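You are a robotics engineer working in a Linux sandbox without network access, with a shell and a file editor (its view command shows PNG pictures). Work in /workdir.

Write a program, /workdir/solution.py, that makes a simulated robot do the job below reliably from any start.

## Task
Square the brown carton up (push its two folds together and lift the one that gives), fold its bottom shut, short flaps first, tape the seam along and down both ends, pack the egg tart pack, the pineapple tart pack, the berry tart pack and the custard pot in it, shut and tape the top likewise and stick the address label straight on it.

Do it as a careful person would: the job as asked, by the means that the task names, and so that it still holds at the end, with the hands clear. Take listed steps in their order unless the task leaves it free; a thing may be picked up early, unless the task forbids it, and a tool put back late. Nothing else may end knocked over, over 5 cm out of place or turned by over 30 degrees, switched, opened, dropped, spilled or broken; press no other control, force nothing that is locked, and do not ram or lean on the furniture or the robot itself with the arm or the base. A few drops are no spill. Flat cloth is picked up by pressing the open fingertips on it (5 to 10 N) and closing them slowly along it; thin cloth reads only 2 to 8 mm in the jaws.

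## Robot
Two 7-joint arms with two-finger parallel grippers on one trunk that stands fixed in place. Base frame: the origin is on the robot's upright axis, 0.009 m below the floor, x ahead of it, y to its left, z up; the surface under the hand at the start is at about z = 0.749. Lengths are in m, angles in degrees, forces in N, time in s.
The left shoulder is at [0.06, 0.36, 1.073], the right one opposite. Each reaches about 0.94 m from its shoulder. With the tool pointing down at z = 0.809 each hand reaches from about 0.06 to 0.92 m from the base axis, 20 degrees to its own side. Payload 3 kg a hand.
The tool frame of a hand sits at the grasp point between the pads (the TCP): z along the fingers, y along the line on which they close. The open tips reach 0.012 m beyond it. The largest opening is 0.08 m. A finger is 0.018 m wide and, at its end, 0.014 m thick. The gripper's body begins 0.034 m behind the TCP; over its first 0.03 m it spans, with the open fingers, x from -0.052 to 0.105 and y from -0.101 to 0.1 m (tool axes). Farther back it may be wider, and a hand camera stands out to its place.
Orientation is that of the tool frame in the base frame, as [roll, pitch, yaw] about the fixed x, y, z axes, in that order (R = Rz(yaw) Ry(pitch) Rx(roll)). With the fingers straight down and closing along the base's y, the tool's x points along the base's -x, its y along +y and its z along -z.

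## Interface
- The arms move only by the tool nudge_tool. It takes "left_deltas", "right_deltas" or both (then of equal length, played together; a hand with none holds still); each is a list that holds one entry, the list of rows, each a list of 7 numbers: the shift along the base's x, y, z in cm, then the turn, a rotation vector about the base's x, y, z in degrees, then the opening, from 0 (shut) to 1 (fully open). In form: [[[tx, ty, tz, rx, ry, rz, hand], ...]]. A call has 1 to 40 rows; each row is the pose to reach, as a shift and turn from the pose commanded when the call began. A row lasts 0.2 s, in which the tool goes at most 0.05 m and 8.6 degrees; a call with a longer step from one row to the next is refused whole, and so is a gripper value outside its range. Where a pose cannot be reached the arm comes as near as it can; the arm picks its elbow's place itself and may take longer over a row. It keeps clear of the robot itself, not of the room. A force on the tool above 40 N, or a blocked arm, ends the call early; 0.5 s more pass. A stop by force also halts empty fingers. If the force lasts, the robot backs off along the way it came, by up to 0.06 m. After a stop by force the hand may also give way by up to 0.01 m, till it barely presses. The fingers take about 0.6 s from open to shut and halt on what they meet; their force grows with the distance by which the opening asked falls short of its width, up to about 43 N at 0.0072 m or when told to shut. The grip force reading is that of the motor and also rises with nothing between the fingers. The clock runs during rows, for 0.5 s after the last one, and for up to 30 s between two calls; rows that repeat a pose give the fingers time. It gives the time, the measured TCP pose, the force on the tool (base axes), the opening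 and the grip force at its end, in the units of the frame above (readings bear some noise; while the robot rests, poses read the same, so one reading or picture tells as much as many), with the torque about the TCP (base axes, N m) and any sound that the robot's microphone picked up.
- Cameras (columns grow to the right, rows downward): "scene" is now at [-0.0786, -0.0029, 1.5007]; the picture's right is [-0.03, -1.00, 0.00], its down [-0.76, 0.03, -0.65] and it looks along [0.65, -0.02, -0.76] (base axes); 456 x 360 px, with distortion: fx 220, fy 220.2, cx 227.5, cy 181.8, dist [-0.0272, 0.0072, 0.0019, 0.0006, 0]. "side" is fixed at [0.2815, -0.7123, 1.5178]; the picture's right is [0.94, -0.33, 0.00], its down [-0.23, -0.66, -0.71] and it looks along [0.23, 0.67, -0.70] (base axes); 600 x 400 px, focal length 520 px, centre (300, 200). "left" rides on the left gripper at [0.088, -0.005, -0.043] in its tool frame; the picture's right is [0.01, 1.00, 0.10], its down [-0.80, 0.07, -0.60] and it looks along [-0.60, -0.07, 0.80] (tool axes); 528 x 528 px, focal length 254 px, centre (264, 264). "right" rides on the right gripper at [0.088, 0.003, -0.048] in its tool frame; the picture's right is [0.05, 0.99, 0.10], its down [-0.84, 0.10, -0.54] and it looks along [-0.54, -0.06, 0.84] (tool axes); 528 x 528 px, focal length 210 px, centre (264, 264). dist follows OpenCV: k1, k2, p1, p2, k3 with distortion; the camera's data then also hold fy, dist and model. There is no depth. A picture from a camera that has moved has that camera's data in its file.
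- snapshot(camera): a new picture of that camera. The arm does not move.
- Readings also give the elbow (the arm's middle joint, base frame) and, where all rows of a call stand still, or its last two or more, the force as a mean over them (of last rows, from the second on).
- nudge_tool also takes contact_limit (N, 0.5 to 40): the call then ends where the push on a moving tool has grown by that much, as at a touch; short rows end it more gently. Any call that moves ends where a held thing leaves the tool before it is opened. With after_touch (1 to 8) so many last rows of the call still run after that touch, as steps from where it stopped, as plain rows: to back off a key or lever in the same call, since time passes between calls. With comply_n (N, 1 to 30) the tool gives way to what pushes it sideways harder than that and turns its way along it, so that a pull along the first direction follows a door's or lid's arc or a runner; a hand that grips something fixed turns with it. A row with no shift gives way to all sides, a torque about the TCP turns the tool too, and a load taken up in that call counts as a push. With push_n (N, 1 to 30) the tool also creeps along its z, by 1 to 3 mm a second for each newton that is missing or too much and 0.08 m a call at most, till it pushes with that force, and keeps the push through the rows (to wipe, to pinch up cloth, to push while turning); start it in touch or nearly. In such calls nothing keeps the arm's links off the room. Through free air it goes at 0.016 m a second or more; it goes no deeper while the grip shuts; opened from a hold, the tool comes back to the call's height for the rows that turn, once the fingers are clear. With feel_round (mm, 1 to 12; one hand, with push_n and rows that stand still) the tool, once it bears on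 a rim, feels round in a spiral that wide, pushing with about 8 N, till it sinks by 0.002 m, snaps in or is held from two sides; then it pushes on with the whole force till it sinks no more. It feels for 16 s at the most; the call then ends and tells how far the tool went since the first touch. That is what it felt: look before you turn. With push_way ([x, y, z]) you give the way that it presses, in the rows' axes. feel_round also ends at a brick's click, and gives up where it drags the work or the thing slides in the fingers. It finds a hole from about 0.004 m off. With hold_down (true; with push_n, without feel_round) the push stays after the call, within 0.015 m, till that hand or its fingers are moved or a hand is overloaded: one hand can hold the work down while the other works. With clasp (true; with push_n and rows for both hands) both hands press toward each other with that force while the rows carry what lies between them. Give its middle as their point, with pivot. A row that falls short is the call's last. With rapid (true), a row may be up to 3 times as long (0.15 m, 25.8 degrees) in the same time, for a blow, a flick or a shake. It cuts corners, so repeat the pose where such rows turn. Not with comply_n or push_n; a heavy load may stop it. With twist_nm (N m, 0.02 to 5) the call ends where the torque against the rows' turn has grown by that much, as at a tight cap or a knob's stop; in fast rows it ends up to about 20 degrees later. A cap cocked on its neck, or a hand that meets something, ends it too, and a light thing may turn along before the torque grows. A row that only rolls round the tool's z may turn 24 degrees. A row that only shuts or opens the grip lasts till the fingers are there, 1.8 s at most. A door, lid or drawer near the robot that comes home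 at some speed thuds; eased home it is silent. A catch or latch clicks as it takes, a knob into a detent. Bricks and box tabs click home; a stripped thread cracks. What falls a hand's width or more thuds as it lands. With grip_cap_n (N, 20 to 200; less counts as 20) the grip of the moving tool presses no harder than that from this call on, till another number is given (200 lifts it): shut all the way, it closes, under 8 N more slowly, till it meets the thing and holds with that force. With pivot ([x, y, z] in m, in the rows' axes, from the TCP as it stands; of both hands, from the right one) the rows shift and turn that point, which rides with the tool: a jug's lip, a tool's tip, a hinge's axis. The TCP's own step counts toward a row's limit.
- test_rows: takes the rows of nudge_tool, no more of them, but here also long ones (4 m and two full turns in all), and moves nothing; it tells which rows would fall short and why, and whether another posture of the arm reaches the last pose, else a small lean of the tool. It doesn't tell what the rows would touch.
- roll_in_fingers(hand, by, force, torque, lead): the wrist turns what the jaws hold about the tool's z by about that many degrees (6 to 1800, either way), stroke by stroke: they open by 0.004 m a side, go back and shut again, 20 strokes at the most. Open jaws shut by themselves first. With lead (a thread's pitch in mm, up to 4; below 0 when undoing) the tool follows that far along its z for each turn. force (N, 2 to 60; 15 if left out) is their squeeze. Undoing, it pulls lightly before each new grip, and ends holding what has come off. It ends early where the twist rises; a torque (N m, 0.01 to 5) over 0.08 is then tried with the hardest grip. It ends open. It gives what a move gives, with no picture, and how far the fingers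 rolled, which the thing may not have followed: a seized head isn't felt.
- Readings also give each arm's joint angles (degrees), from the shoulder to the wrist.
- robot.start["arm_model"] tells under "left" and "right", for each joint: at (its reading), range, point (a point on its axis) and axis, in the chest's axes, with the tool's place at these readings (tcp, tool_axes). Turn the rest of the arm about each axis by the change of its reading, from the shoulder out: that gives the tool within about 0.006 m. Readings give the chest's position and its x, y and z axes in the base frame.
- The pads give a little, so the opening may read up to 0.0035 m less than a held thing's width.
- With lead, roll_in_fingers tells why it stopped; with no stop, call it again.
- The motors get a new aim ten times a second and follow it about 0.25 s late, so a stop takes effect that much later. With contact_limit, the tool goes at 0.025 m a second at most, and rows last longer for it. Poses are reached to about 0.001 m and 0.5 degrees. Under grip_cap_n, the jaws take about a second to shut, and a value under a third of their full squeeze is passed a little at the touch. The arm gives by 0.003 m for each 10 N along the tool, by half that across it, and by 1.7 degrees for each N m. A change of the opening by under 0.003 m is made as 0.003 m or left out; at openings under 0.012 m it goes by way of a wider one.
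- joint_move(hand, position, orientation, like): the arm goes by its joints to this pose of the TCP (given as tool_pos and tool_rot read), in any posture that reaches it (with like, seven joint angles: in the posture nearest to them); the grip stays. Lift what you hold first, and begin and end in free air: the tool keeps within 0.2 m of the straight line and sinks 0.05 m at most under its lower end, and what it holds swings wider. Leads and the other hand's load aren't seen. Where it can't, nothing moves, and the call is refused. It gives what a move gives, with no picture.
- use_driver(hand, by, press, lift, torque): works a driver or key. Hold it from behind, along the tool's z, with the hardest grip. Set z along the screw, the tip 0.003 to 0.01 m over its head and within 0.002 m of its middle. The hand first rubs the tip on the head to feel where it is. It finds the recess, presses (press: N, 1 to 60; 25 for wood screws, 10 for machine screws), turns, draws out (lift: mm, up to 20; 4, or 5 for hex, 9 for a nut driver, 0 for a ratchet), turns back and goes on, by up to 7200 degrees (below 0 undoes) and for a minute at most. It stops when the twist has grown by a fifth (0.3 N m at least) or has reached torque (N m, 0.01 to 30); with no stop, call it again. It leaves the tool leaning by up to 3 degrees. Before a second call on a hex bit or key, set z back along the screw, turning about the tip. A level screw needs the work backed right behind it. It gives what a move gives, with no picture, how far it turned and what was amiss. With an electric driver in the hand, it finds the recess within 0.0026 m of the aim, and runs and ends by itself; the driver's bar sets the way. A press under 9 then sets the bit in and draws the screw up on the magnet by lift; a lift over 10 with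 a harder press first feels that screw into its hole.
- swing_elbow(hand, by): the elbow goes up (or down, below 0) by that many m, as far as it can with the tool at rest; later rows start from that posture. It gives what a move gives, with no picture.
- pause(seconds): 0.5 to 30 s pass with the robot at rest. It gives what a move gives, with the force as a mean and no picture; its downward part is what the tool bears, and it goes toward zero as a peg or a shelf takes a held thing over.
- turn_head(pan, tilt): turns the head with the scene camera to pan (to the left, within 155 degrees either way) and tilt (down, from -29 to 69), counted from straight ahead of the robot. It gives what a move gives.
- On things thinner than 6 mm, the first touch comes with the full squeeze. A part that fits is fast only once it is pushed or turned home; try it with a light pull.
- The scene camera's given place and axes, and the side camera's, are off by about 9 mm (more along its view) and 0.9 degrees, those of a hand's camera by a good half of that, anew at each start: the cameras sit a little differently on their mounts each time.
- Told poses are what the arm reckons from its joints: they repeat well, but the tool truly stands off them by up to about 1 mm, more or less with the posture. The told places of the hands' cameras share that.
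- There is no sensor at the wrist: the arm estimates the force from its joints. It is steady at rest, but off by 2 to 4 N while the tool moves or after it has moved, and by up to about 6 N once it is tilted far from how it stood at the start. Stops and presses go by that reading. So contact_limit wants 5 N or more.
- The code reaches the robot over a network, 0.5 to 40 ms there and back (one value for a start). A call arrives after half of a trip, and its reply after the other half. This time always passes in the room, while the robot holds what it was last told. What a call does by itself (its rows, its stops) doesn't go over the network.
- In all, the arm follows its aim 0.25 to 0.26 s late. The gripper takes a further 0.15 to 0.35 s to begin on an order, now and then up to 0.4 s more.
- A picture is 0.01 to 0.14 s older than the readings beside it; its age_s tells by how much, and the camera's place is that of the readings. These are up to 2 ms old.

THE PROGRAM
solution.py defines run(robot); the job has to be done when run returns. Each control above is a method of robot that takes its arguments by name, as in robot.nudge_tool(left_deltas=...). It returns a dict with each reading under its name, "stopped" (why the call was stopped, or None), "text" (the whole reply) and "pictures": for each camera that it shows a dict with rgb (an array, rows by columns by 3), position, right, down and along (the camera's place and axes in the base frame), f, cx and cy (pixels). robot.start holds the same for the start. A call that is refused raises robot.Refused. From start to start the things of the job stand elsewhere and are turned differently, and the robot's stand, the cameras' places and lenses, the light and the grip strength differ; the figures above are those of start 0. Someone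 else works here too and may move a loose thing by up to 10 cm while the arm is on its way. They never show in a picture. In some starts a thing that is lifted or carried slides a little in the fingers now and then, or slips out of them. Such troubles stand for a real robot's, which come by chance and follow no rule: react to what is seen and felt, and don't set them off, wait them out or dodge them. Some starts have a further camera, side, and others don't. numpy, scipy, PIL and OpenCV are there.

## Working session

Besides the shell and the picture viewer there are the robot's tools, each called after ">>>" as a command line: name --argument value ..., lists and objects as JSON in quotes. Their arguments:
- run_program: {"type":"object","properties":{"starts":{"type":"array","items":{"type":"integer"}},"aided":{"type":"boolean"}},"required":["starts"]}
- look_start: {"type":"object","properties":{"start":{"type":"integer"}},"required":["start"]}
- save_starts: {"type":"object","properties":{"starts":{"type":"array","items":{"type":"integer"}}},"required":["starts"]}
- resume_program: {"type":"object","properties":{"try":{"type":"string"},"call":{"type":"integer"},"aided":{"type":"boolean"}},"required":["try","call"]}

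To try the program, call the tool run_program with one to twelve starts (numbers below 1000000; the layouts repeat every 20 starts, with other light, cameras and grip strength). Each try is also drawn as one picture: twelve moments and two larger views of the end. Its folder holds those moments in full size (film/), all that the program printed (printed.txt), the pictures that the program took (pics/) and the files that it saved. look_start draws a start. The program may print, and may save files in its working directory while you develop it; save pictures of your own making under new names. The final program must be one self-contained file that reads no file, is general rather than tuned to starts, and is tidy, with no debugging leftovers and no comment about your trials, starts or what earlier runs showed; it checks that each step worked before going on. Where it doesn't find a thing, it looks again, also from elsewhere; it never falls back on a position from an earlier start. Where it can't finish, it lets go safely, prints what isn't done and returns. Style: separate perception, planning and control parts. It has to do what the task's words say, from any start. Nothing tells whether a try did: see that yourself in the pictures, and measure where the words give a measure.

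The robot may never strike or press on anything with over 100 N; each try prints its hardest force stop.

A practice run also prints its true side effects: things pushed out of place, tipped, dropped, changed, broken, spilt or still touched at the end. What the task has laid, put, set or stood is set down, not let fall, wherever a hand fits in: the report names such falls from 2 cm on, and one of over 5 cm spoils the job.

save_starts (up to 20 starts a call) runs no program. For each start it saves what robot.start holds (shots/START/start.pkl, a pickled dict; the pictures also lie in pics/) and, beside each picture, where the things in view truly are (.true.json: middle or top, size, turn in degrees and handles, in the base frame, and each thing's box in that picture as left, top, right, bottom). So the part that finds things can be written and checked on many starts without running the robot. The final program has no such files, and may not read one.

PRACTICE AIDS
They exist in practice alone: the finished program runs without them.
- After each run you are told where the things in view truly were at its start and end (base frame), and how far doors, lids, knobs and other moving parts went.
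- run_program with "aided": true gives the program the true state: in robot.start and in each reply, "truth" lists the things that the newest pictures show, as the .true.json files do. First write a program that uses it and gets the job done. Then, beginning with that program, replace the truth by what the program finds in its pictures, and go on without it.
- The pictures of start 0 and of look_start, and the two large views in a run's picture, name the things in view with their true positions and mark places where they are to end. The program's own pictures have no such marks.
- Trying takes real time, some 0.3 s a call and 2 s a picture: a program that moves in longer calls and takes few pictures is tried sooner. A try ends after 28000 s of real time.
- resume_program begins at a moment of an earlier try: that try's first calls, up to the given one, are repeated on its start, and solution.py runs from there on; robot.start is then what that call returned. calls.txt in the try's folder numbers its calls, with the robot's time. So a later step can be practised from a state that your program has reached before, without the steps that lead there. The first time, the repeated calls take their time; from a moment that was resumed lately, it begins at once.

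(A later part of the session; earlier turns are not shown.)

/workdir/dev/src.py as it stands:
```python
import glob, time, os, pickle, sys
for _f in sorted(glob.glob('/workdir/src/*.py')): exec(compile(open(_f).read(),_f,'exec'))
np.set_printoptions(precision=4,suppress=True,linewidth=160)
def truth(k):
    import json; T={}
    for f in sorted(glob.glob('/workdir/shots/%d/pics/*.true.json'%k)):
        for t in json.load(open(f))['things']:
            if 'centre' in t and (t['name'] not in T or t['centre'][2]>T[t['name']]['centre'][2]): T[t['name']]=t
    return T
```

View /workdir/runs/068_start13/film.png

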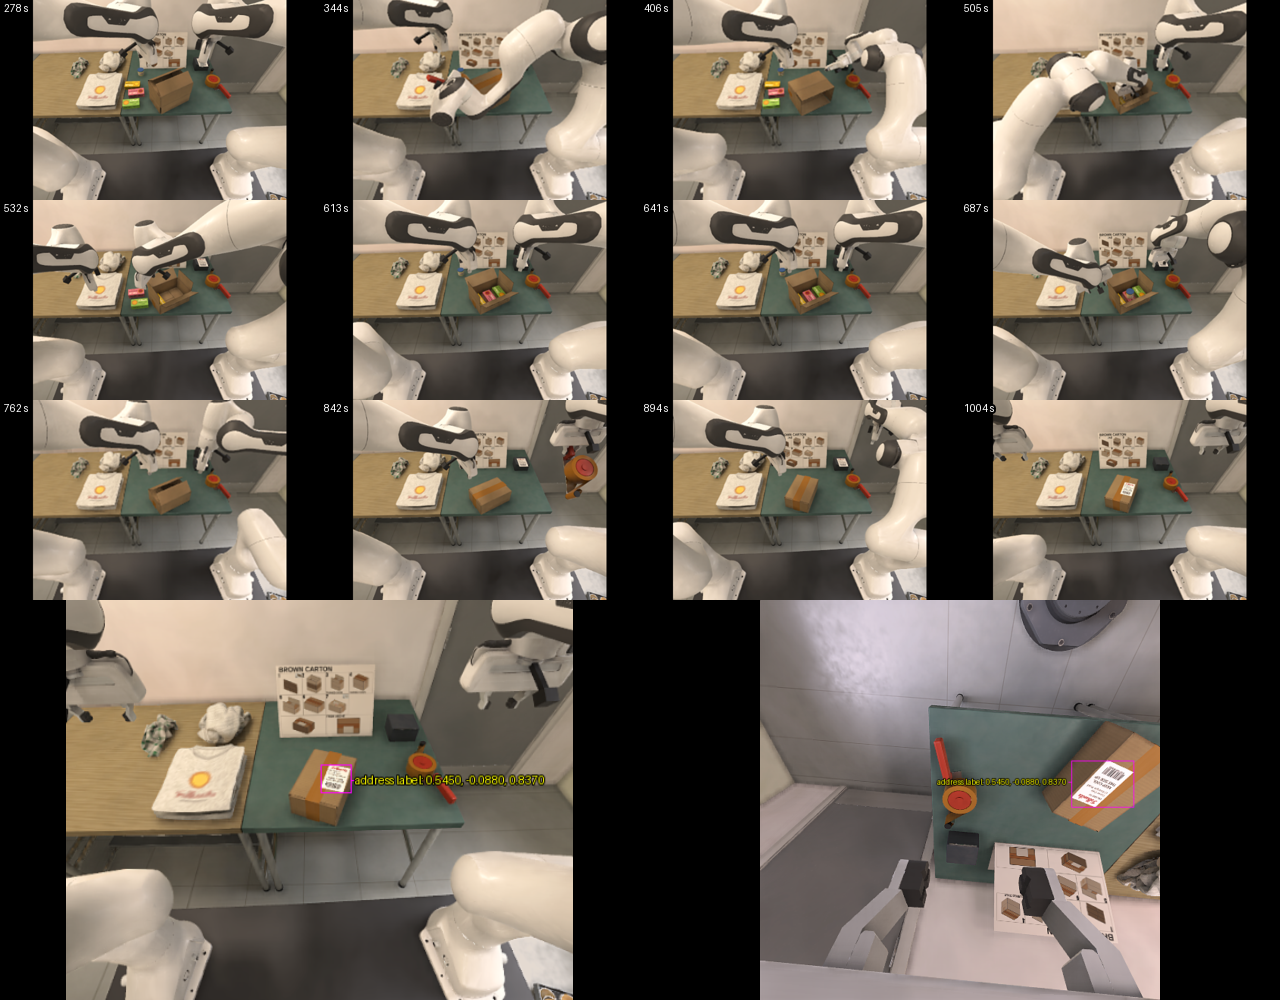

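```bash
cd /workdir && dev/lg 068_start13 12 21
```

```text
== 12 pack item 2 of 4 @324 t514 (0s)
 still#328 pineapple 0.96 off 1 err 0.7,-0.1,-0.1 
 .329 near L[0,0,1] w71.3 ktf-51 ftf-50 
 .330 expect(not touch(*[down],limit=10 L[0,1,1] w71.3 ktf-51 ftf-50 !{'stopped': 'row 4 (left hand): touch'}
!! Trouble: the hand met something on its way to the pineapple tart pack.
 .331 withdraw(hand) L[1,1,0] w71.3 ktf-51 ftf-50 
 .334 views = eyes.locate(world.carton) L[0,0,0] w79.9 R[3,1,0] w79.6 ktf-51 ftf-50 
 see#338 carton lrs 0.82 moved 7 err 0.8,0.1,0.5 
 see#338 pineapple lrs 0.28 moved 0 err -58.9,7.0,-0.1 ! FAILED
 see#344 pineapple lrs 0.44 moved 0 err -58.9,7.0,-0.1 ! FAILED
 see#344 pineapple lrs 0.96 0.96 0.96 moved 60 err 0.5,0.3,0.2 
 see#344 berry tar lrs 0.69 moved 0 err -0.1,-0.0,-0.2 
 see#344 custard p lrs 0.91 moved 1 err 0.2,-1.5,0.0 
 see#344 tape gun lrs 0.83 moved 2 err 0.2,-2.2,-0.6 
 still#349 pineapple 0.97 off 1 err 0.5,0.3,0.2 
 .350 near L[0,0,1] w70.6 ktf-51 ftf-50 
 .351 expect(not touch(*[down],limit=10 L[1,0,1] w70.6 ktf-51 ftf-50 
 .352 grip({hand: 0},grip_cap_n=200 if L[1,0,1] w56.9 ktf-51 ftf-50 
 .353 leave L[1,1,-1] w56.9 ktf-51 ftf-50 
 still#358 carton 0.72 off 3 err 0.8,0.1,0.5 
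 .359 near L[0,1,-2] w56.9 ktf-51 ftf-50 
 .360 touch(*[down]) L[-1,0,0] w56.9 ktf-51 ftf-50 
 .361 grip({hand: opening}) L[-1,0,-1] w68.8 ktf-51 ftf-50 
 .362 clear L[0,0,-1] w68.8 ktf-51 ftf-50 
 .363 grip({hand: 0}) L[1,0,-1] w0.0 ktf-51 ftf-50 
 .364 behind L[0,2,1] w0.0 ftf-50 
 .365 push],0.03,turning=15) L[0,1,1] w0.0 ktf-51 ftf-50 
 .366 grip({hand: opening}) L[0,0,0] w24.8 ktf-50 ftf-50 
 .367 grip({hand: opening}) L[0,0,0] w47.9 ktf-50 ftf-50 
 .368 grip({hand: opening}) L[0,0,2] w68.0 ktf-50 ftf-50 
 .369 grip({hand: opening}) L[0,0,0] w50.0 ktf-50 ftf-50 
 .370 leave]) L[-1,0,0] w50.0 ktf-50 ftf-50 
 see#372 pineapple l 0.91 moved 5 err 1.7,1.1,0.1 
 see#379 carton lrs 0.83 moved 4 err 0.2,0.4,0.4 
== 13 pack item 3 of 4 @379 t580 (90s)
 still#383 berry tar 0.97 off 1 err -0.1,-0.0,-0.2 
 .384 near L[0,2,1] w70.6 ktf-50 ftf-50 
 .385 expect(not touch(*[down],limit=10 L[-1,1,1] w70.6 ktf-50 ftf-50 
 .386 grip({hand: 0},grip_cap_n=200 if L[-1,2,2] w56.5 ktf-50 ftf-50 
 .387 leave L[0,0,-1] w56.5 ktf-50 ftf-50 
 still#392 carton 0.75 off 3 err 0.2,0.4,0.4 
 .393 near L[0,1,-1] w56.5 ktf-50 ftf-50 
 .394 touch(*[down]) L[-1,1,0] w56.5 ktf-50 ftf-50 
 .395 grip({hand: opening}) L[-1,1,0] w68.4 ktf-50 ftf-50 
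 .396 clear L[0,0,0] w68.4 ktf-50 ftf-50 
 .397 leave]) L[1,1,0] w68.4 ktf-50 ftf-50 
 see#399 berry tar l 0.90 moved 4 err -0.9,0.1,-0.2 
 see#405 carton lrs 0.83 moved 0 err 0.3,0.4,0.4 
== 14 pack item 4 of 4 @405 t613 (136s)
 still#410 custard p 0.93 off 2 err 0.2,-1.5,0.0 
 .411 near L[0,1,1] w65.2 ktf-50 ftf-50 
 .412 expect(not touch(*[down],limit=10 L[0,1,0] w65.2 ktf-50 ftf-50 
 .413 grip({hand: 0},grip_cap_n=200 if L[0,1,1] w50.8 ktf-50 ftf-50 
 .414 leave L[0,0,0] w39.6 ktf-50 ftf-50 !{'stopped': 'row 5 (left hand): the held thing left the tool'}
!! Trouble: a move was cut short (stopped in row 5 (left hand): the held thing left the tool; the commanded pose is now the measured one).
 see#417 carton rs 0.88 moved 3 err 0.9,1.0,1.1 
 see#417 tape gun rs 0.87 moved 1 err 0.0,-2.3,-0.3 
 still#423 carton 0.67 off 4 err 0.9,1.0,1.1 
!! Trouble: the custard pot has slipped out.
 .426 views = eyes.locate(world.carton) L[0,0,0] w79.9 R[1,2,0] w79.6 ktf-50 ftf-50 
 see#430 carton lrs 0.81 moved 3 err 0.3,0.5,0.4 
 see#430 custard p lrs 0.00 moved 0 err 48.9,-356.4,-0.0 ! FAILED
 see#436 custard p lrs 0.00 moved 0 err 48.9,-356.4,-0.0 ! FAILED
 see#436 custard p lrs 0.89 moved 358 err -0.4,-1.6,0.0 
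 see#436 tape gun lrs 0.82 moved 0 err 0.1,-2.2,-0.4 
 still#441 custard p 0.88 off 2 err -0.4,-1.6,0.0 
 .442 near L[-1,1,1] w68.0 ktf-50 ftf-50 
 .443 expect(not touch(*[down],limit=10 L[0,1,0] w68.0 ktf-50 ftf-50 
 .444 grip({hand: 0},grip_cap_n=200 if L[0,1,0] w50.4 ktf-50 ftf-50 
 .445 leave L[0,1,-1] w50.4 ktf-50 ftf-50 
 still#451 carton 0.69 off 2 err 0.3,0.5,0.4 
 .452 near L[1,1,0] w50.4 ktf-50 ftf-50 
 .453 touch(*[down]) L[0,1,1] w50.4 ktf-50 ftf-50 
 .454 grip({hand: opening}) L[0,1,2] w64.4 ktf-50 ftf-50 
 .455 clear L[1,1,0] w64.4 ktf-50 ftf-50 
 .456 leave]) L[0,0,0] w64.4 ktf-50 ftf-50 
 see#458 custard p l 0.92 moved 2 err 1.0,0.1,0.0 
 see#465 carton lrs 0.83 moved 1 err -0.2,0.6,0.4 
== 15 fold the short flaps at the top @465 t681 (222s)
 still#471 carton 0.66 off 2 err -0.2,0.6,0.4 
 .472 near L[0,0,0] w79.9 R[-1,0,2] w79.6 ktf-50 ftf-50 
 .473 bend L[0,1,4] w79.9 R[1,0,7] w79.6 ltf116 rtf119 
 .474 wait(7) L[1,1,4] w79.9 R[1,1,6] w79.6 ltf116 rtf119 
 .475 leave L[-1,0,0] w79.9 R[1,0,0] w79.6 ktf-50 ftf-50 ltf69 rtf71 
 see#481 carton lrs 0.81 moved 2 err 0.5,0.9,0.7 
== 16 fold the long flaps at the top @481 t709 (266s)
 still#491 carton 0.72 off 5 err 0.5,0.9,0.7 
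 .492 near] + [first L[1,0,4] w0.0 R[-1,0,2] w79.6 ktf-50 ftf37 ltf87 rtf84 
 .493 grip({right: 0}) R[0,1,-2] w0.0 ktf-50 ftf37 ltf87 rtf84 
 .494 half R[-4,1,5] w0.0 ktf39 ftf38 ltf86 rtf87 
 .495 bend L[0,0,7] w0.0 R[0,2,7] w0.0 
 .496 wait(6) L[0,0,7] w0.0 R[1,2,7] w0.0 
 .497 leave L[1,1,0] w0.4 R[0,1,-2] w0.0 ktf52 ftf52 ltf88 rtf88 
 see#504 carton lrs 0.94 moved 3 err 0.6,-0.0,0.1 top+y=52.5 top-y=54.5 
== 17 tape the top @504 t762 (353s)
 still#509 tape gun 0.68 off 1 err -0.6,-1.0,-0.4 
 .510 near R[0,2,-1] w49.7 ktf52 ftf52 ltf88 rtf88 
 .511 expect(not touch(*[down],limit=10 R[0,1,3] w49.7 ktf52 ftf52 ltf88 rtf88 
 .512 grip({hand: 0},grip_cap_n=200 if R[-1,0,3] w22.0 ktf52 ftf52 ltf88 rtf88 
 .513 leave R[0,-2,-6] w22.0 ktf52 ftf52 ltf88 rtf88 
 still#523 carton 0.80 off 1 err 0.6,-0.0,0.1 
 .524 hold L[-1,1,11] w67.3 R[1,1,-3] w22.0 
 .525 near R[-2,0,-3] w22.0 
 .526 roll R[-1,-1,-3] w22.3 !'rip,rip'}
 .527 roll R[1,0,3] w22.0 !'rip'}
 .528 make way L[-1,0,0] w68.0 
 .529 roll R[0,1,1] w22.0 !'rip,rip,rip,rip'}
 .530 come back L[0,1,0] w20.2 
 .531 hold again L[-4,3,10] w20.2 
 .532 roll R[-2,7,-4] w22.0 !'rip,rip,rip'}
 .533 roll R[1,0,-4] w22.0 !'snap,rip'}
 .534 leave L[0,0,-1] w20.2 R[1,1,-5] w22.0 
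 .537 eyes.locate(expected,PLACE + meas L[0,0,0] w20.2 R[0,1,-4] w22.0 !'snap'}
 see#545 carton ls 0.95 moved 2 err 0.2,0.0,-0.0 
== 18 lay the gun down after taping the top @545 t842 (529s)
 .548 near R[0,0,-4] w22.0 
 .549 touch(*[down]) R[-1,0,0] w22.0 !{'stopped': 'row 5 (right hand): touch'}
 .550 grip({hand: opening}) R[0,0,0] w50.0 
 .551 leave]) R[2,-1,1] w50.0 
 see#553 tape gun r 0.68 moved 3 err -0.2,-0.5,-0.7 
== 19 turn the carton for the label @553 t855 (556s)
 still#561 carton 0.77 off 1 err 0.2,0.0,-0.0 
 .562 near L[0,1,0] w59.0 R[-1,-2,0] w60.1 
 .563 squeeze L[-3,6,1] w59.0 R[0,-3,0] w60.1 
 .564 squeeze L[-5,9,1] w59.0 R[3,-6,0] w60.1 
 .565 squeeze L[-6,12,2] w59.0 R[4,-10,1] w60.1 
 .566 squeeze L[-8,15,4] w59.0 R[6,-13,0] w60.1 
 .567 squeeze L[-10,18,5] w59.0 R[9,-17,0] w60.1 
 .568 carry],0.1,turning=25) L[-15,7,-2] w59.0 R[18,-7,0] w60.1 
 .569 lower L[-17,11,4] w59.0 R[18,-7,2] w60.1 
 .570 leave L[-1,1,0] w59.0 R[-1,-1,-1] w60.1 
 see#577 carton lrs 0.92 moved 3 err -0.2,-0.8,0.0 
== 20 stick the label on @577 t889 (615s)
 see#581 address l rs 0.91 moved 1 err 0.5,-0.5,-0.3 
 still#586 tape gun 0.67 off 0 err -0.2,-0.5,-0.7 
 .587 near R[0,0,1] w50.0 
 .588 expect(not touch(*[down],limit=10 R[-2,1,1] w50.0 
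 .589 grip({hand: 0},grip_cap_n=200 if R[1,-1,4] w22.0 
 .590 leave R[1,2,-3] w22.0 
 .592 near R[1,0,-4] w22.0 
 .593 touch(*[down]) R[-1,-1,-3] w22.0 !{'stopped': 'row 5 (right hand): touch'}
 .594 grip({hand: opening}) R[1,0,-1] w50.0 
 .595 leave]) R[-1,1,2] w50.0 
 see#597 tape gun r 0.66 moved 3 err 0.8,-0.8,-0.6 
 still#602 address l 0.91 off 2 err 0.5,-0.5,-0.3 
 .603 near R[-1,3,2] w40.0 
 .604 pinch R[-1,0,0] w40.0 
 .605 grip({right: 0}) R[-3,4,12] w0.4 
 .606 peel R[1,2,0] w0.4 
 reach cost 0.98
 still#614 carton 0.71 off 1 err -0.2,-0.8,0.0 
 .615 lay L[-1,1,1] w29.2 R[1,2,-2] w0.4 
 .616 near L[-1,0,1] w29.2 
 .617 pin L[-3,0,5] w29.2 
 .618 grip({hand: opening}) R[0,-1,12] w10.4 
 .619 let go R[2,2,-1] w12.2 
 .620 leave L[-1,-1,0] w29.2 R[0,2,-1] w12.2 
 .621 rub L[0,0,-1] w29.2 
 .622 rub L[0,0,0] w29.2 
 see#630 address l lrs 0.97 moved 6 err 0.4,-0.5,0.4 
== 21 put the gun back @630 t977 (783s)
 still#635 tape gun 0.67 off 0 err 0.8,-0.8,-0.6 
 .636 near R[1,0,0] w50.0 
 .637 expect(not touch(*[down],limit=10 R[0,2,3] w50.0 
 .638 grip({hand: 0},grip_cap_n=200 if R[0,-1,2] w22.0 
 .639 leave R[1,0,-4] w22.0 
 .641 near R[0,0,-4] w22.0 
 .642 touch(*[down]) R[-2,0,-3] w22.0 !{'stopped': 'row 5 (right hand): touch'}
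 .643 grip({hand: opening}) R[-3,1,0] w50.0 
 .644 leave]) R[-2,1,0] w50.0 
 see#646 tape gun r 0.77 moved 2 err 0.6,-0.8,-0.7 
== end @649 t1004 (818s)
```

```bash
cd /workdir && cat src/d_planning.py
```

```text
# ======================================================================================
# Planning: the arms' kinematics, clearance, postures and routes
# ======================================================================================

JOINT_LOW = np.array([-164, -99, -164, 6, -164, -33, -209.0])
JOINT_HIGH = np.array([164, 99, 164, 174, 164, 179, 119.0])
MIRROR = {"left": -1, "right": 1}
SHOULDER = {"left": np.array([0.06, 0.36, 1.073]), "right": np.array([0.06, -0.36, 1.073])}
UPPER_ARM, FOREARM, ELBOW_OFFSET, WRIST_OFFSET, TOOL_LENGTH = 0.316, 0.384, 0.0825, 0.088, 0.207
LINKS = np.array([(0, 0, 0), (0, 0, 0), (0, 0, UPPER_ARM), (ELBOW_OFFSET, 0, 0), (-ELBOW_OFFSET, 0, FOREARM),
                  (0, 0, 0), (-WRIST_OFFSET, 0, 0)])
PARKED = np.array([-8, -38, 0, 135, 0, 83, -10.0])
WIDEST = 0.08          # the largest opening
TIP = 0.012            # the fingertips beyond the TCP
FINGER_HALF = 0.009    # half a finger's width, along the tool's x
FINGER_THICK = 0.014   # along the tool's y
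PALM_BALLS = np.array([(0, y, z, 0.023) for y in (-0.08, -0.055, -0.028, 0, 0.028, 0.055, 0.08) for z in (-0.058, -0.088)]
                      + [(0.088, 0, -0.061, 0.021), (0.088, 0, -0.09, 0.018), (0.07, 0, -0.125, 0.03),
                         (-0.036, 0, -0.06, 0.017), (-0.036, 0, -0.09, 0.017), (0, 0.065, -0.125, 0.028)])
ARM_RADII = np.array([0.065, 0.062, 0.062, 0.062, 0.06, 0.06, 0.055, 0.036, 0.036, 0.058, 0.055, 0.05, 0.05, 0.05, 0.048])
ARM_LINKS = 12         # so many of the arm's balls lie behind the wrist
ROBOT_BLOCKS = [Block(pose(), (-0.3, -0.5, 0), (0.2, 0.5, 0.75)), Block(pose(), (-0.22, -0.1, 0), (-0.02, 0.1, 1.6))]


def hand_balls(opening, load=NO_BALLS):
    """The hand and what it carries, as balls in the tool frame."""
    side = (opening + FINGER_THICK) / 2
    fingers = [(0, s * (side + out), z, radius) for s in (-1, 1)
               for out, z, radius in ((0, 0.004, 0.008), (0, -0.008, 0.009), (0.004, -0.025, 0.012))]
    return np.vstack([fingers, PALM_BALLS, load])


def hand_blocks(tool, opening):
    """The hand as its own camera sees it."""
    fingers = [Block(tool, (-0.013, s * (opening / 2 - 0.004), back), (0.013, s * (opening / 2 + thick), front))
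               for s in (-1, 1) for thick, back, front in ((0.02, -0.02, 0.016), (0.034, -0.04, -0.012))]
    return fingers + [Block(tool, (-0.025, -0.1, -0.06), (0.025, 0.1, -0.032))]


def clearance(centres, radii, blocks):
    """The least distance between balls (..., n, 3) and blocks."""
    return np.min([(block.distance(centres) - radii).min(-1) for block in blocks], axis=0)


def path_clearance(poses, balls, blocks):
    """The same for balls that ride with the tool through some poses."""
    return clearance(np.array([at(frame, balls[:, :3]) for frame in poses]), balls[:, 3], blocks).min()


def spin(axis, angles):
    """Rotation matrices about a coordinate axis; angles in radians."""
    i, j = (axis + 1) % 3, (axis + 2) % 3
    matrices = np.zeros(angles.shape + (3, 3))
    matrices[..., axis, axis] = 1
    matrices[..., i, i] = matrices[..., j, j] = np.cos(angles)
    matrices[..., j, i], matrices[..., i, j] = np.sin(angles), -np.sin(angles)
    return matrices


def forward(hand, joints):
    """For postures (n, 7): the TCP, the tool's axes, and a point on and the axis of each joint."""
    angles, mirror = np.radians(joints), MIRROR[hand]
    point, axes = np.tile(SHOULDER[hand], (len(joints), 1)), np.tile(np.eye(3), (len(joints), 1, 1))
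    points, hinges = [], []
    for j, link in enumerate(LINKS):
        point = point + axes @ link
        points.append(point)
        hinges.append(axes[:, :, 1] if j % 2 else mirror * axes[:, :, 2])
        axes = axes @ (spin(1, angles[:, j]) if j % 2 else spin(2, mirror * angles[:, j]))
    return point + TOOL_LENGTH * axes[:, :, 2], axes, np.stack(points, 1), np.stack(hinges, 1)


def tool_pose(hand, joints):
    tcp, axes, _, _ = forward(hand, joints[None])
    return pose(tcp[0], axes[0])


def postures(hand, target, step=3.0):
    """All postures that reach a pose, one family member for each step of the last joint."""
    mirror = MIRROR[hand]
    q7 = np.radians(np.arange(JOINT_LOW[6], JOINT_HIGH[6], step))
    axes6 = target[:3, :3] @ spin(2, -mirror * q7)
    wrist = at(target, 0, 0, -TOOL_LENGTH) + WRIST_OFFSET * axes6[:, :, 0] - SHOULDER[hand]
    upper, fore = math.hypot(ELBOW_OFFSET, UPPER_ARM), math.hypot(ELBOW_OFFSET, FOREARM)
    found = []
    with np.errstate(invalid="ignore"):
        q4 = (math.atan2(ELBOW_OFFSET, UPPER_ARM) + math.atan2(ELBOW_OFFSET, FOREARM)
              + np.arccos(((wrist ** 2).sum(1) - upper ** 2 - fore ** 2) / (2 * upper * fore)))
        wrist4 = spin(1, -q4) @ (LINKS[2] + LINKS[3]) + LINKS[4]
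        wrist6 = np.einsum("nij,ni->nj", axes6, wrist)
        roll = np.arcsin(-wrist6[:, 1] / wrist4[:, 0])
        for q5, s in itertools.product((roll, np.pi - roll), (1, -1)):
            q6 = np.arctan2(wrist4[:, 0] * np.cos(q5), wrist4[:, 2]) - np.arctan2(wrist6[:, 0], wrist6[:, 2])
            axes3 = axes6 @ spin(1, -q6) @ spin(2, -q5) @ spin(1, -q4)
            q1, q3 = np.arctan2(s * axes3[:, 1, 2], s * axes3[:, 0, 2]), np.arctan2(s * axes3[:, 2, 1], -s * axes3[:, 2, 0])
            found.append(np.column_stack([mirror * q1, s * np.arccos(axes3[:, 2, 2]), mirror * q3, q4, mirror * q5, q6, q7]))
        middle = (JOINT_LOW + JOINT_HIGH) / 2
        joints = wrap(np.degrees(np.vstack(found)) - middle) + middle
        return joints[((joints > JOINT_LOW) & (joints < JOINT_HIGH)).all(1) & (abs(joints[:, 2]) < 110)]


def follow(hand, joints, poses):
    """How the arm follows poses from each of these postures (n, 7): (n, poses, 7), and its worst miss."""
    track, miss = [], np.zeros(len(joints))
    for target in poses:
        for _ in range(3):
            tcp, axes, points, hinges = forward(hand, joints)
            error = np.hstack([target[:3, 3] - tcp, 0.15 * np.cross(axes.transpose(0, 2, 1), target[:3, :3].T).sum(1)])
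            jacobian = np.concatenate([np.cross(hinges, tcp[:, None] - points), 0.3 * hinges], 2)
            gain = np.linalg.solve(jacobian.transpose(0, 2, 1) @ jacobian + 1e-4 * np.eye(6), error[..., None])
            joints = joints + np.degrees((jacobian @ gain)[..., 0])
        miss = np.maximum(miss, norm(error, axis=1))
        track.append(joints)
    return np.stack(track, 1), miss


def body_balls(hand, joints, tool_balls):
    """Centres (..., n, 3) and radii of the balls that stand for an arm and its hand."""
    tcp, axes, points, hinges = forward(hand, joints.reshape(-1, 7))
    shoulder, elbow, wrist = points[:, 0], points[:, 3], points[:, 4]
    upper, fore, elbow_axis, wrist_axis = MIRROR[hand] * hinges[:, 2], MIRROR[hand] * hinges[:, 4], hinges[:, 3], hinges[:, 5]
    arm = [shoulder + 0.12 * upper, shoulder + 0.22 * upper, elbow + 0.045 * elbow_axis, elbow - 0.045 * elbow_axis]
    arm += [wrist - back * fore - out * wrist_axis for back, out in
            ((0.3, 0), (0.23, 0), (0.18, 0.04), (0.12, 0.08), (0.07, 0.09), (0, 0.072), (0, 0.02), (0, 0))]
    arm += [tcp - back * axes[:, :, 2] for back in (0.242, 0.192, 0.142)]
    centres = np.concatenate([np.stack(arm, 1), tcp[:, None] + tool_balls[:, :3] @ axes.transpose(0, 2, 1)], 1)
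    return centres.reshape(joints.shape[:-1] + (-1, 3)), np.concatenate([ARM_RADII, tool_balls[:, 3]])


def gap_between(first, second):
    """The least distance between two sets of body balls."""
    (a, a_radii), (b, b_radii) = first, second
    square = (a ** 2).sum(-1)[..., :, None] + (b ** 2).sum(-1)[..., None, :] - 2 * a @ np.swapaxes(b, -1, -2)
    return (np.sqrt(np.maximum(square, 0)) - a_radii[:, None] - b_radii).min((-1, -2))


def column_gap(centres, radii):
    """The least distance of forearm, hand and load from the columns that carry the shoulders."""
    centres, radii = centres[..., 6:, :], radii[6:]
    gaps = []
    for shoulder in SHOULDER.values():
        way = centres - shoulder
        way[..., 2] = np.maximum(way[..., 2], 0)
        gaps.append((norm(way, axis=-1) - radii - 0.11).min(-1))
    return np.minimum(*gaps)


def shortfall(value, wanted):
    """0 where a margin is as large as wanted, 1 where it is used up, and growing from there."""
    return np.maximum(1 - value / wanted, 0) ** 2


def rate_postures(hand, poses, now, tool_balls, blocks):
    """Postures to start a stroke in, best first: their tracks and costs (under 1 is feasible)."""
    starts = postures(hand, poses[0])
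    if len(starts) < 30:
        starts = postures(hand, poses[0], 0.7)
    if not len(starts):
        return np.zeros((0, len(poses), 7)), np.zeros(0)
    tracks, miss = follow(hand, starts, poses)
    margins = np.minimum(tracks - JOINT_LOW, JOINT_HIGH - tracks)
    margins[..., 3] = np.minimum(tracks[..., 3] - 35, 2 * (JOINT_HIGH[3] - tracks[..., 3]))
    centres, radii = body_balls(hand, tracks, tool_balls)
    links = clearance(centres[..., :ARM_LINKS, :], radii[:ARM_LINKS], blocks + ROBOT_BLOCKS).min(1)
    jerk = abs(np.diff(tracks, axis=1, prepend=tracks[:, :1])).max((1, 2))
    risks = (0.8 * shortfall(margins.min((1, 2)) - 4, 22), shortfall(links, 0.05), miss * 500, shortfall(45 - jerk, 25),
             shortfall(column_gap(centres, radii).min(1), 0.05))
    costs = norm(risks, axis=0) + 0.0005 * abs(tracks[..., 1:3]).max(1).sum(1) + 0.0003 * abs(starts - now).sum(1)
    order = np.argsort(costs)
    return tracks[order], costs[order]


def plan_stroke(stages, joints, tool_balls, blocks, alone=False):
    """The best postures to follow stages from, and the cost. A hand that they don't name stays."""
    rows = subdivide(stages, 0.04, 10)
    rated = {hand: rate_postures(hand, rows[hand], joints[hand], tool_balls[hand], blocks) for hand in rows}
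    if not all(len(costs) for _, costs in rated.values()):
        return None, math.inf
    if alone:
        return {hand: rated[hand][0][0, 0] for hand in rows}, max(rated[hand][1][0] for hand in rows)
    options = {}
    for hand in HANDS:
        tracks, costs = rated.get(hand, (joints[hand][None, None], np.zeros(1)))
        count = max(1, int((costs < costs[0] + 0.7).sum()))
        picks = np.unique((np.linspace(0, 1, 16) ** 2 * (count - 1)).astype(int))
        options[hand] = [(tracks[i, 0], costs[i], body_balls(hand, tracks[i], tool_balls[hand])) for i in picks]
    best = None, math.inf
    for left, right in itertools.product(options["left"], options["right"]):
        cost = norm([left[1], right[1], shortfall(gap_between(left[2], right[2]).min() + 0.015, 0.08)], 4)
        if cost < best[1]:
            best = {hand: start for hand, start in zip(HANDS, (left[0], right[0])) if hand in rows}, cost
    return best


def plan_route(hand, start, goal, tool_balls, other_arm, blocks):
    """Postures that lead from start to goal in straight joint moves clear of everything, or None."""
    def room(joints):
        centres, radii = body_balls(hand, joints, tool_balls)
        return np.min([clearance(centres, radii, blocks + ROBOT_BLOCKS), column_gap(centres, radii),
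                       gap_between((centres, radii), other_arm) - 0.01], axis=0)

    def free(joints):
        wanted = [np.minimum(0.035, left - 0.003 + 0.001 * abs(joints - end).max(1)) for end, left in zip(ends, room_at_ends)]
        return room(joints) >= np.minimum(*wanted)

    def leg_is_free(i, j):
        return free(np.linspace(nodes[i], nodes[j], int(abs(nodes[i] - nodes[j]).max() / 2.5) + 2)).all()

    ends = np.array([start, goal])
    room_at_ends, nodes = room(ends), ends
    if leg_is_free(0, 1):
        return [goal]
    raised = [follow(hand, end[None], [shift(0, 0, 0.04 * k) @ tool_pose(hand, end) for k in range(1, 7)])[0][0, 1::2]
              for end in ends]
    random = np.random.default_rng(0)
    mixes = random.dirichlet((1, 1, 0.7), 90) @ [start, goal, PARKED] + random.normal(0, 18, (90, 7))
    extra = np.clip(np.vstack(raised + [PARKED, mixes]), JOINT_LOW + 6, JOINT_HIGH - 6)
    nodes = np.vstack([ends, extra[free(extra) & (extra[:, 3] > 45)]])
    lengths = norm((nodes[:, None] - nodes) * (1, 1, 1, 1, 0.6, 0.6, 0.4), axis=2) + 20
    checked = set()
    while True:
        total, previous = dijkstra(lengths, indices=1, return_predecessors=True)
        if math.isinf(total[0]):
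            return None
        way = [0]
        while way[-1] != 1:
            way.append(previous[way[-1]])
        for i, j in zip(way, way[1:]):
            if (i, j) not in checked and not leg_is_free(i, j):
                lengths[i, j] = lengths[j, i] = 0
                break
            checked.add((i, j))
        else:
            return list(nodes[way[1:]])


def short_legs(hand, start, goal):
    """Split a straight joint move into legs on which the tool keeps close to a straight line."""
    tcp = forward(hand, np.linspace(start, goal, 11))[0]
    stray = norm(tcp - np.linspace(tcp[0], tcp[-1], 11), axis=1).max()
    if stray < 0.1 and tcp[:, 2].min() > min(tcp[0, 2], tcp[-1, 2]) - 0.02 and abs(goal - start).max() < 110:
        return [goal]
    middle = (start + goal) / 2
    return short_legs(hand, start, middle) + short_legs(hand, middle, goal)
```

```bash
cd /workdir && cat src/e_ways.py; cat dev/dryrun.py dev/dr
```

```text
# ======================================================================================
# Planning: where to work, how to take hold, and where to set things aside
# ======================================================================================

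WORK_PLACE = flat(0.548, -0.078, 0, -64)    # the middle of the region in which both arms reach all round a carton
AT_REST = dict.fromkeys(HANDS, PARKED)
WRIST_BALLS = np.array([(0, 0, -back, 0.05) for back in (0.142, 0.192, 0.242)])


def swept(stroke, tool_balls, cartons=()):
    """The space near the table that the hands pass through and that these cartons take, as balls."""
    space = np.vstack([carry_balls(frame, np.vstack([tool_balls[hand], WRIST_BALLS]))
                       for hand, poses in subdivide(whole(stroke), 0.015, 8).items() for frame in poses]
                      + [carton.balls() for carton in cartons])
    return space[space[:, 2] - space[:, 3] < 1.03]


def room_in(space, blocks):
    return clearance(space[:, :3], space[:, 3], blocks) if len(space) else math.inf


class Claim:
    """The space that coming work takes: balls that it sweeps, and the carton wherever it comes to stand."""

    def __init__(self, balls=NO_BALLS, cartons=()):
        self.balls, self.blocks = balls, [block for carton in cartons for block in carton.blocks()]

    def bars_hand(self, thing, offsets):
        """Whether the carton would keep a hand from taking the thing, were that shifted by these offsets."""
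        if not self.blocks:
            return np.zeros(len(offsets), bool)
        hands = [carry_balls(thing.frame @ grip, hand_balls(opening_for(thing), WRIST_BALLS)) for grip in grips(thing)[:6]]
        return np.all([clearance(offsets[:, None] + hand[:, :3], hand[:, 3], self.blocks) < 0.008 for hand in hands], axis=0)

    def covers(self, thing):
        return room_in(self.balls, thing.blocks()) < 0.003 or self.bars_hand(thing, ORIGIN[None])[0]

    def room_below(self, level, centres, radii):
        """How far groups of balls lie, seen from above, from what is swept under a level."""
        free = np.ones(TABLE_GRID.shape[:2], bool)
        free[-1, -1] = False
        for x, y, _, radius in self.balls[self.balls[:, 2] - self.balls[:, 3] < level]:
            free &= np.hypot(TABLE_GRID[..., 0] - x, TABLE_GRID[..., 1] - y) > radius
        cells = np.moveaxis(centres - TABLE_GRID[0, 0], -1, 0)[:2] / CELL
        return (ndimage.map_coordinates(ndimage.distance_transform_edt(free) * CELL, cells, order=1) - radii).min(-1)


def free_places(world, thing, needed, wanted):
    """Frames for a thing on the bare table, outside the claim that is needed; best outside the wanted one, and near."""
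    spots = TABLE_GRID[::2, ::2].reshape(-1, 3) + world.height * Z
    spots, rated = spots[(spots[:, 0] > 0.3) & (spots[:, 0] < 0.82)], []
    yaws = range(-45, 61, 15) if thing is world.gun else yaw_of(thing.frame) + wrap(np.arange(0, thing.period, 30), thing.period)
    for yaw in yaws:
        turned = thing.but(turn(Z, yaw))
        centres, radii = turned.balls()[:, :3], turned.balls()[:, 3]
        level = world.height + (centres[:, 2] + radii).max() + 0.012
        cells = spots[world.table.distance(spots[:, None] + centres[centres[:, 2] - radii < 0.01] - 0.3 * Z).max(1) < -0.02]
        cells = cells[needed.room_below(level, cells[:, None] + centres, radii) > 0.018]
        cells = cells[clearance(cells[:, None] + centres, radii, world.obstacles(thing)[1:]) > 0.02]
        cells = cells[~needed.bars_hand(turned, cells)]
        unwanted = (wanted.room_below(level, cells[:, None] + centres, radii) < 0.015) | wanted.bars_hand(turned, cells)
        costs = (norm(cells - thing.frame[:3, 3], axis=1) + abs(wrap(yaw - yaw_of(thing.frame))) / 900 + unwanted
                 + 0.5 * shortfall(clearance(cells[:, None] + centres, radii, world.obstacles(thing)[1:]), 0.05))
        rated += [(cost, *cell, yaw) for cost, cell in zip(costs, cells)]
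    return [flat(*place) for _, *place in sorted(rated)]


def hands_with(opening, load=NO_BALLS):
    return {"left": hand_balls(opening), "right": hand_balls(opening, load)}


def difficulty(stroke, tool_balls, obstacles, cartons=()):
    """How hard a stroke is to reach, and to keep clear of the obstacles on the table (under 1 is feasible)."""
    tightness = shortfall(room_in(swept(stroke, tool_balls, cartons), obstacles[1:]), 0.02)
    return tightness if tightness >= 1 else max(tightness, plan_stroke(whole(stroke), AT_REST, tool_balls, obstacles)[1])


def shutting_work(frame):
    """The strokes that need most reach and room while the carton stands in a frame: (stroke, tool balls, cartons)."""
    with_gun = hands_with(0.03, Gun().but(inv(GUN_GRIP)).balls())
    taped = Carton().but(frame, tip=-180).bent("bottom", x=90, y=90)
    upright = taped.but(tip=-360).bent("top", y=-60)
    return [(taping(taped), with_gun, [taped]), (taping(upright), with_gun, []),
            (splaying(upright), hands_with(0.06), [upright]), (folding_longs(upright, -62, True), hands_with(0.02), [])]


def turning_work(lying_frame, frame):
    """The same for turning it over, when it lies on its side in another frame."""
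    tube = Carton().but(lying_frame)
    taped = tube.but(frame, tip=-180).bent("bottom", x=90, y=90)
    lying = taped.but(lying_frame, tip=-270)
    return [(stroke_of(start, goal), hands_with(0.04), carry_path(start, goal, 0)[::3]) for stroke_of, start, goal in (
        (clasping, tube, tube.but(frame, tip=-180)), (clasping, taped, lying), (tipping, lying, taped.but(tip=-360)))]


def easiest_place(world, work_in, near, yaws=(0,)):
    """A frame close to a given one in which some work is easy enough, or else the best there is."""
    best = math.inf, near
    for x, y, yaw in sorted(itertools.product((0, 0.015, -0.015, -0.03), (0, -0.02, 0.02, -0.04, -0.06), yaws),
                            key=lambda option: norm(np.array(option) * (1, 1, 0.002))):
        frame = near @ flat(x, y, 0, yaw)
        cost = shortfall(-world.table.distance(at(frame, 0, 0, -0.3)) - 0.08, 0.06)
        for stroke, balls, cartons in work_in(frame):
            if cost < best[0]:
                cost = max(cost, difficulty(stroke, balls, world.fixed + world.label.blocks(), cartons))
        if cost < best[0] - 0.03:
            best = cost, frame
        if cost < 0.55:
            break
    return best[1]


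def choose_work_places(world):
    """Where the carton is to stand and where to lie, and the claim of the work there."""
    standing = easiest_place(world, shutting_work, up(world.height) @ WORK_PLACE)
    lying = easiest_place(world, lambda frame: turning_work(frame, standing), standing @ shift(0, 0.03, 0), (0, -10, -20))
    work = shutting_work(standing) + turning_work(lying, standing)
    return standing, lying, Claim(np.vstack([swept(*part) for part in work]), [cartons[0] for *_, cartons in work if cartons])


def choose_grip(world, thing, joints):
    """The hand, grip and opening with which a thing is best taken."""
    options, candidates = [], grips(thing)
    for (rank, grip), opening in itertools.product(enumerate(candidates), opening_for(thing) - np.array([0, 0.006])):
        way_up, balls = [up(height) @ thing.frame @ grip for height in (0, 0.015, 0.04, 0.09)], hand_balls(opening, WRIST_BALLS)
        if path_clearance(way_up, balls, world.fixed[1:] + world.carton.blocks()) > 0:
            crowding = min(shortfall(path_clearance(way_up, balls, world.obstacles(thing)[1:]) + 0.002, 0.008), 2)
            options.append((crowding + 0.6 * rank / len(candidates) + 30 * (opening_for(thing) - opening), grip, opening))
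    best = 9, None
    for cost, grip, opening in sorted(options, key=lambda option: option[0]):
        for hand in ["right"] if thing is world.gun else HANDS:
            if cost < best[0]:
                stages = whole(setting_down(hand, thing.frame @ grip))
                reach = plan_stroke(stages, joints, hands_with(opening), world.obstacles(), alone=True)[1]
                if reach < 0.9 and cost + reach < best[0]:
                    best = cost + reach, (hand, grip, opening)
    if best[1] is None:
        raise Trouble("no hand can get at the " + thing.name)
    return best[1]


def label_spot(carton, heading):
    """On the near long flap, the label's long side along the seam."""
    return carton.deck() @ shift(0, -0.037, 0) @ turn(Z, 0 if heading > 0 else 180)


def choose_label_hold(world, carton):
    """The hold on the label, and the hand's slope at the feeder, with the carton standing so; or None."""
    obstacles = [block for block in world.fixed if block is not world.feeder]
    for limit, square, slope, side, camera_side in itertools.product((0.5, 0.9), (90, 75, 60), (28, 42), (1, -1), (-1, 1)):
        hold = side * square, side * camera_side
        peel = peeling(world.label, hold, slope)
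        if (room_in(swept(peel, {"right": PALM_BALLS}), [world.feeder]) > 0.004
                and difficulty(peel, hands_with(0.04), obstacles + carton.blocks()) < limit
                and difficulty(sticking(label_spot(carton, hold[0]), hold, 10), hands_with(0.03), obstacles) < limit):
            return hold, slope
    return None


def choose_label_place(world, gun_at_home):
    """The shut carton, turned so that the label can be laid on it, and clear of the place where the gun belongs."""
    gun_space = np.vstack([gun_at_home.balls(), swept(setting_down("right", gun_at_home.frame @ GUN_GRIP), hands_with(0.05))])
    options = []
    for x, y, yaw in itertools.product((0.56, 0.52, 0.6, 0.48), (-0.05, -0.01, 0.03, 0.07), (-22, -10, -34)):
        goal = world.carton.but(flat(x, y, world.height, yaw))
        if room_in(gun_space, goal.blocks()) > 0.012:
            options.append((norm([x - 0.56, y + 0.04, (yaw + 22) / 400]), goal))
    for _, goal in sorted(options, key=lambda option: option[0]):
        if (difficulty(clasping(world.carton, goal), hands_with(0.06), world.fixed, carry_path(world.carton, goal, 0)) < 0.7
                and choose_label_hold(world, goal)):
            return goal
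    raise Trouble("there is no place to label the carton in")


"""offline whole-job planning test from saved states: dryrun.py run_dir[:first] ..."""
from src import *
import src, traceback
V=os.environ.get('V')
class Fake:
    class Refused(Exception): pass
    def __init__(s,job): s.job=job; a=job.arms; s.q=a.joints(); s.cmd=dict(a.aim); s.w={h:a.width(h) for h in HANDS}; s.t=0; s.notes=[]
    def where(s):
        fr=[f for f in traceback.extract_stack() if 'g_job' in f.filename][-1]; return fr.name+':'+fr.line.replace('arms.','').replace('stroke','').replace('self.','').replace('"','')[:22]
    def read(s):
        r={'stopped':None,'heard':'rip, '*9+'snap'*('[stage]' in s.where() or 'cut' in s.where())}; w=s.where()
        for h in HANDS:
            r[h+'_tool_pos']=s.cmd[h][:3,3]; r[h+'_tool_rot']=Rotation.from_matrix(s.cmd[h][:3,:3]).as_euler('xyz',degrees=True)
            r[h+'_joint angles']=s.q[h]; r[h+'_gripper_width']=s.w[h]; r[h+'_wrist_force']=20*unit((s.cmd[h]-s.cmd[OTHER[h]])[:3,3])*('squeeze' in w or '[carry' in w or '[lower' in w)
        return r
    def check(s,h,Q,travel):
        W=s.job.world; C,R=body_balls(h,Q,hand_balls(s.w[h],W.load(h))); w=s.where()
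        obs=[('fixed%d'%i,[b]) for i,b in enumerate(W.fixed) if (i or travel) and not (i==2 and 'peel' in w)]+[(t.name[:3],t.blocks()) for t in W.loose()+[W.carton]*(travel or 'take' in w or 'set_down' in w) if not (('take' in w or 'set_down' in w) and t is s.job.cur)]
        for n,B in obs:
            c=clearance(C,R,B).min()
            if c<-.001: s.notes.append('%s-%s%.0f@%s'%(h[0],n,1000*c,w))
    def nudge_tool(s,**a):
        for h in HANDS:
            if h+'_deltas' in a:
                rows=np.array(a[h+'_deltas'][0]); P=[pose(s.cmd[h][:3,3]+r[:3]/100,Rotation.from_rotvec(r[3:6],degrees=True).as_matrix()@s.cmd[h][:3,:3]) for r in rows]
                Q,miss=follow(h,s.q[h][None],P); Q=Q[0]; m=np.minimum(Q-JOINT_LOW,JOINT_HIGH-Q).min()
                if miss[0]>.002 or m<2: s.notes.append('%s-reach%.0f,%.0f@%s'%(h[0],1000*miss[0],m,s.where()))
                s.q[h],s.cmd[h],s.w[h]=Q[-1],P[-1],rows[-1,6]*WIDEST; W=s.job.world
                for t in W.loose()+[t for t,_ in W.held.values() if t is not W.label]:
                    if s.job.hand_with(t)==h or min(b.distance(P[-1][:3,3]) for b in t.blocks())<0: s.w[h]=max(s.w[h],t['width'])
                s.check(h,Q,False)
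        s.t+=.2*len(rows)+.5; return s.read()
    def joint_move(s,hand,like,**a):
        s.check(hand,np.linspace(s.q[hand],like,20),True); s.q[hand]=np.array(like); s.cmd[hand]=tool_pose(hand,s.q[hand]); s.t+=2; return s.read()
    def pause(s,seconds): s.t+=seconds; return s.read()
Eyes.views=lambda s,c:[]; Eyes.still_there=lambda *a:True; src.recognise=lambda *a,**k:True
for n in ('check_hold',): setattr(Eyes,n,lambda *a,**k:True)
t0_,s0_=Worker.take,Worker.set_down
def take(s,t,*a,**k): s.cur=t; return t0_(s,t,*a,**k)
def set_down(s,t,f,*a,**k): s.cur=t; s.arms.robot.notes.append('>'+t.name[:3]); return s0_(s,t,f,*a,**k)
Worker.take,Worker.set_down=take,set_down
def dry(name,first=1):
    old,_,T=pickle.load(open('/workdir/runs/%s/state_%02d.pkl'%(name,first),'rb')); t0=time.time()
    class R: start=old.arms.reading
    job=Job(R); 
    for k,v in vars(job.world).items(): vars(old.world).setdefault(k,v)
    vars(job).update(vars(old)); job.arms.robot=F=Fake(job); job.cur=None; out=name
    if first==1 and not os.environ.get('KEEP'): 
        job.eyes.survey=lambda:0; job.survey(); del job.eyes.survey; out+=' W%s L%s%.0f'%((1000*at(inv(WORK_PLACE),job.work_place[:3,3])[:2]).round(),(1000*at(inv(job.work_place),job.lying_place[:3,3])[:2]).round(),yaw_of(job.lying_place))
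    for i,(n,step) in enumerate(job.steps()):
        if i>=first:
            t1=time.time()
            try: step()
            except Trouble as e: F.notes.append('TROUBLE %s <%s>'%(e,' '.join(f.name for f in traceback.extract_tb(e.__traceback__)[1:]))); i=-i
            if time.time()-t1>12: F.notes.append('%ds'%(time.time()-t1))
            if F.notes: out+=' |%d '%abs(i)+' '.join(dict.fromkeys(F.notes)); F.notes=[]
            if i<0: break
    print(out,'t%d (%ds)'%(F.t,time.time()-t0),flush=True); job.arms.robot=None; pickle.dump(job,open('/workdir/v/dry_%s.pkl'%name.split('start')[1],'wb'))
if __name__=='__main__':
    for a in sys.argv[1:]:
        a=a.split(':'); dry(a[0] if '_' in a[0] else sorted(glob.glob('/workdir/runs/*_start%s/state_01.pkl'%a[0]))[-1].split('/')[-2],*map(int,a[1:]))
#!/bin/bash
# dev/dr starts... : offline dry runs, 2 at a time
cd /workdir/dev; export OMP_NUM_THREADS=1 OPENBLAS_NUM_THREADS=1; printf "%s\n" "$@" | xargs -P2 -n1 python3 dryrun.py 2>&1 | tail -40 | cut -c1-700
```

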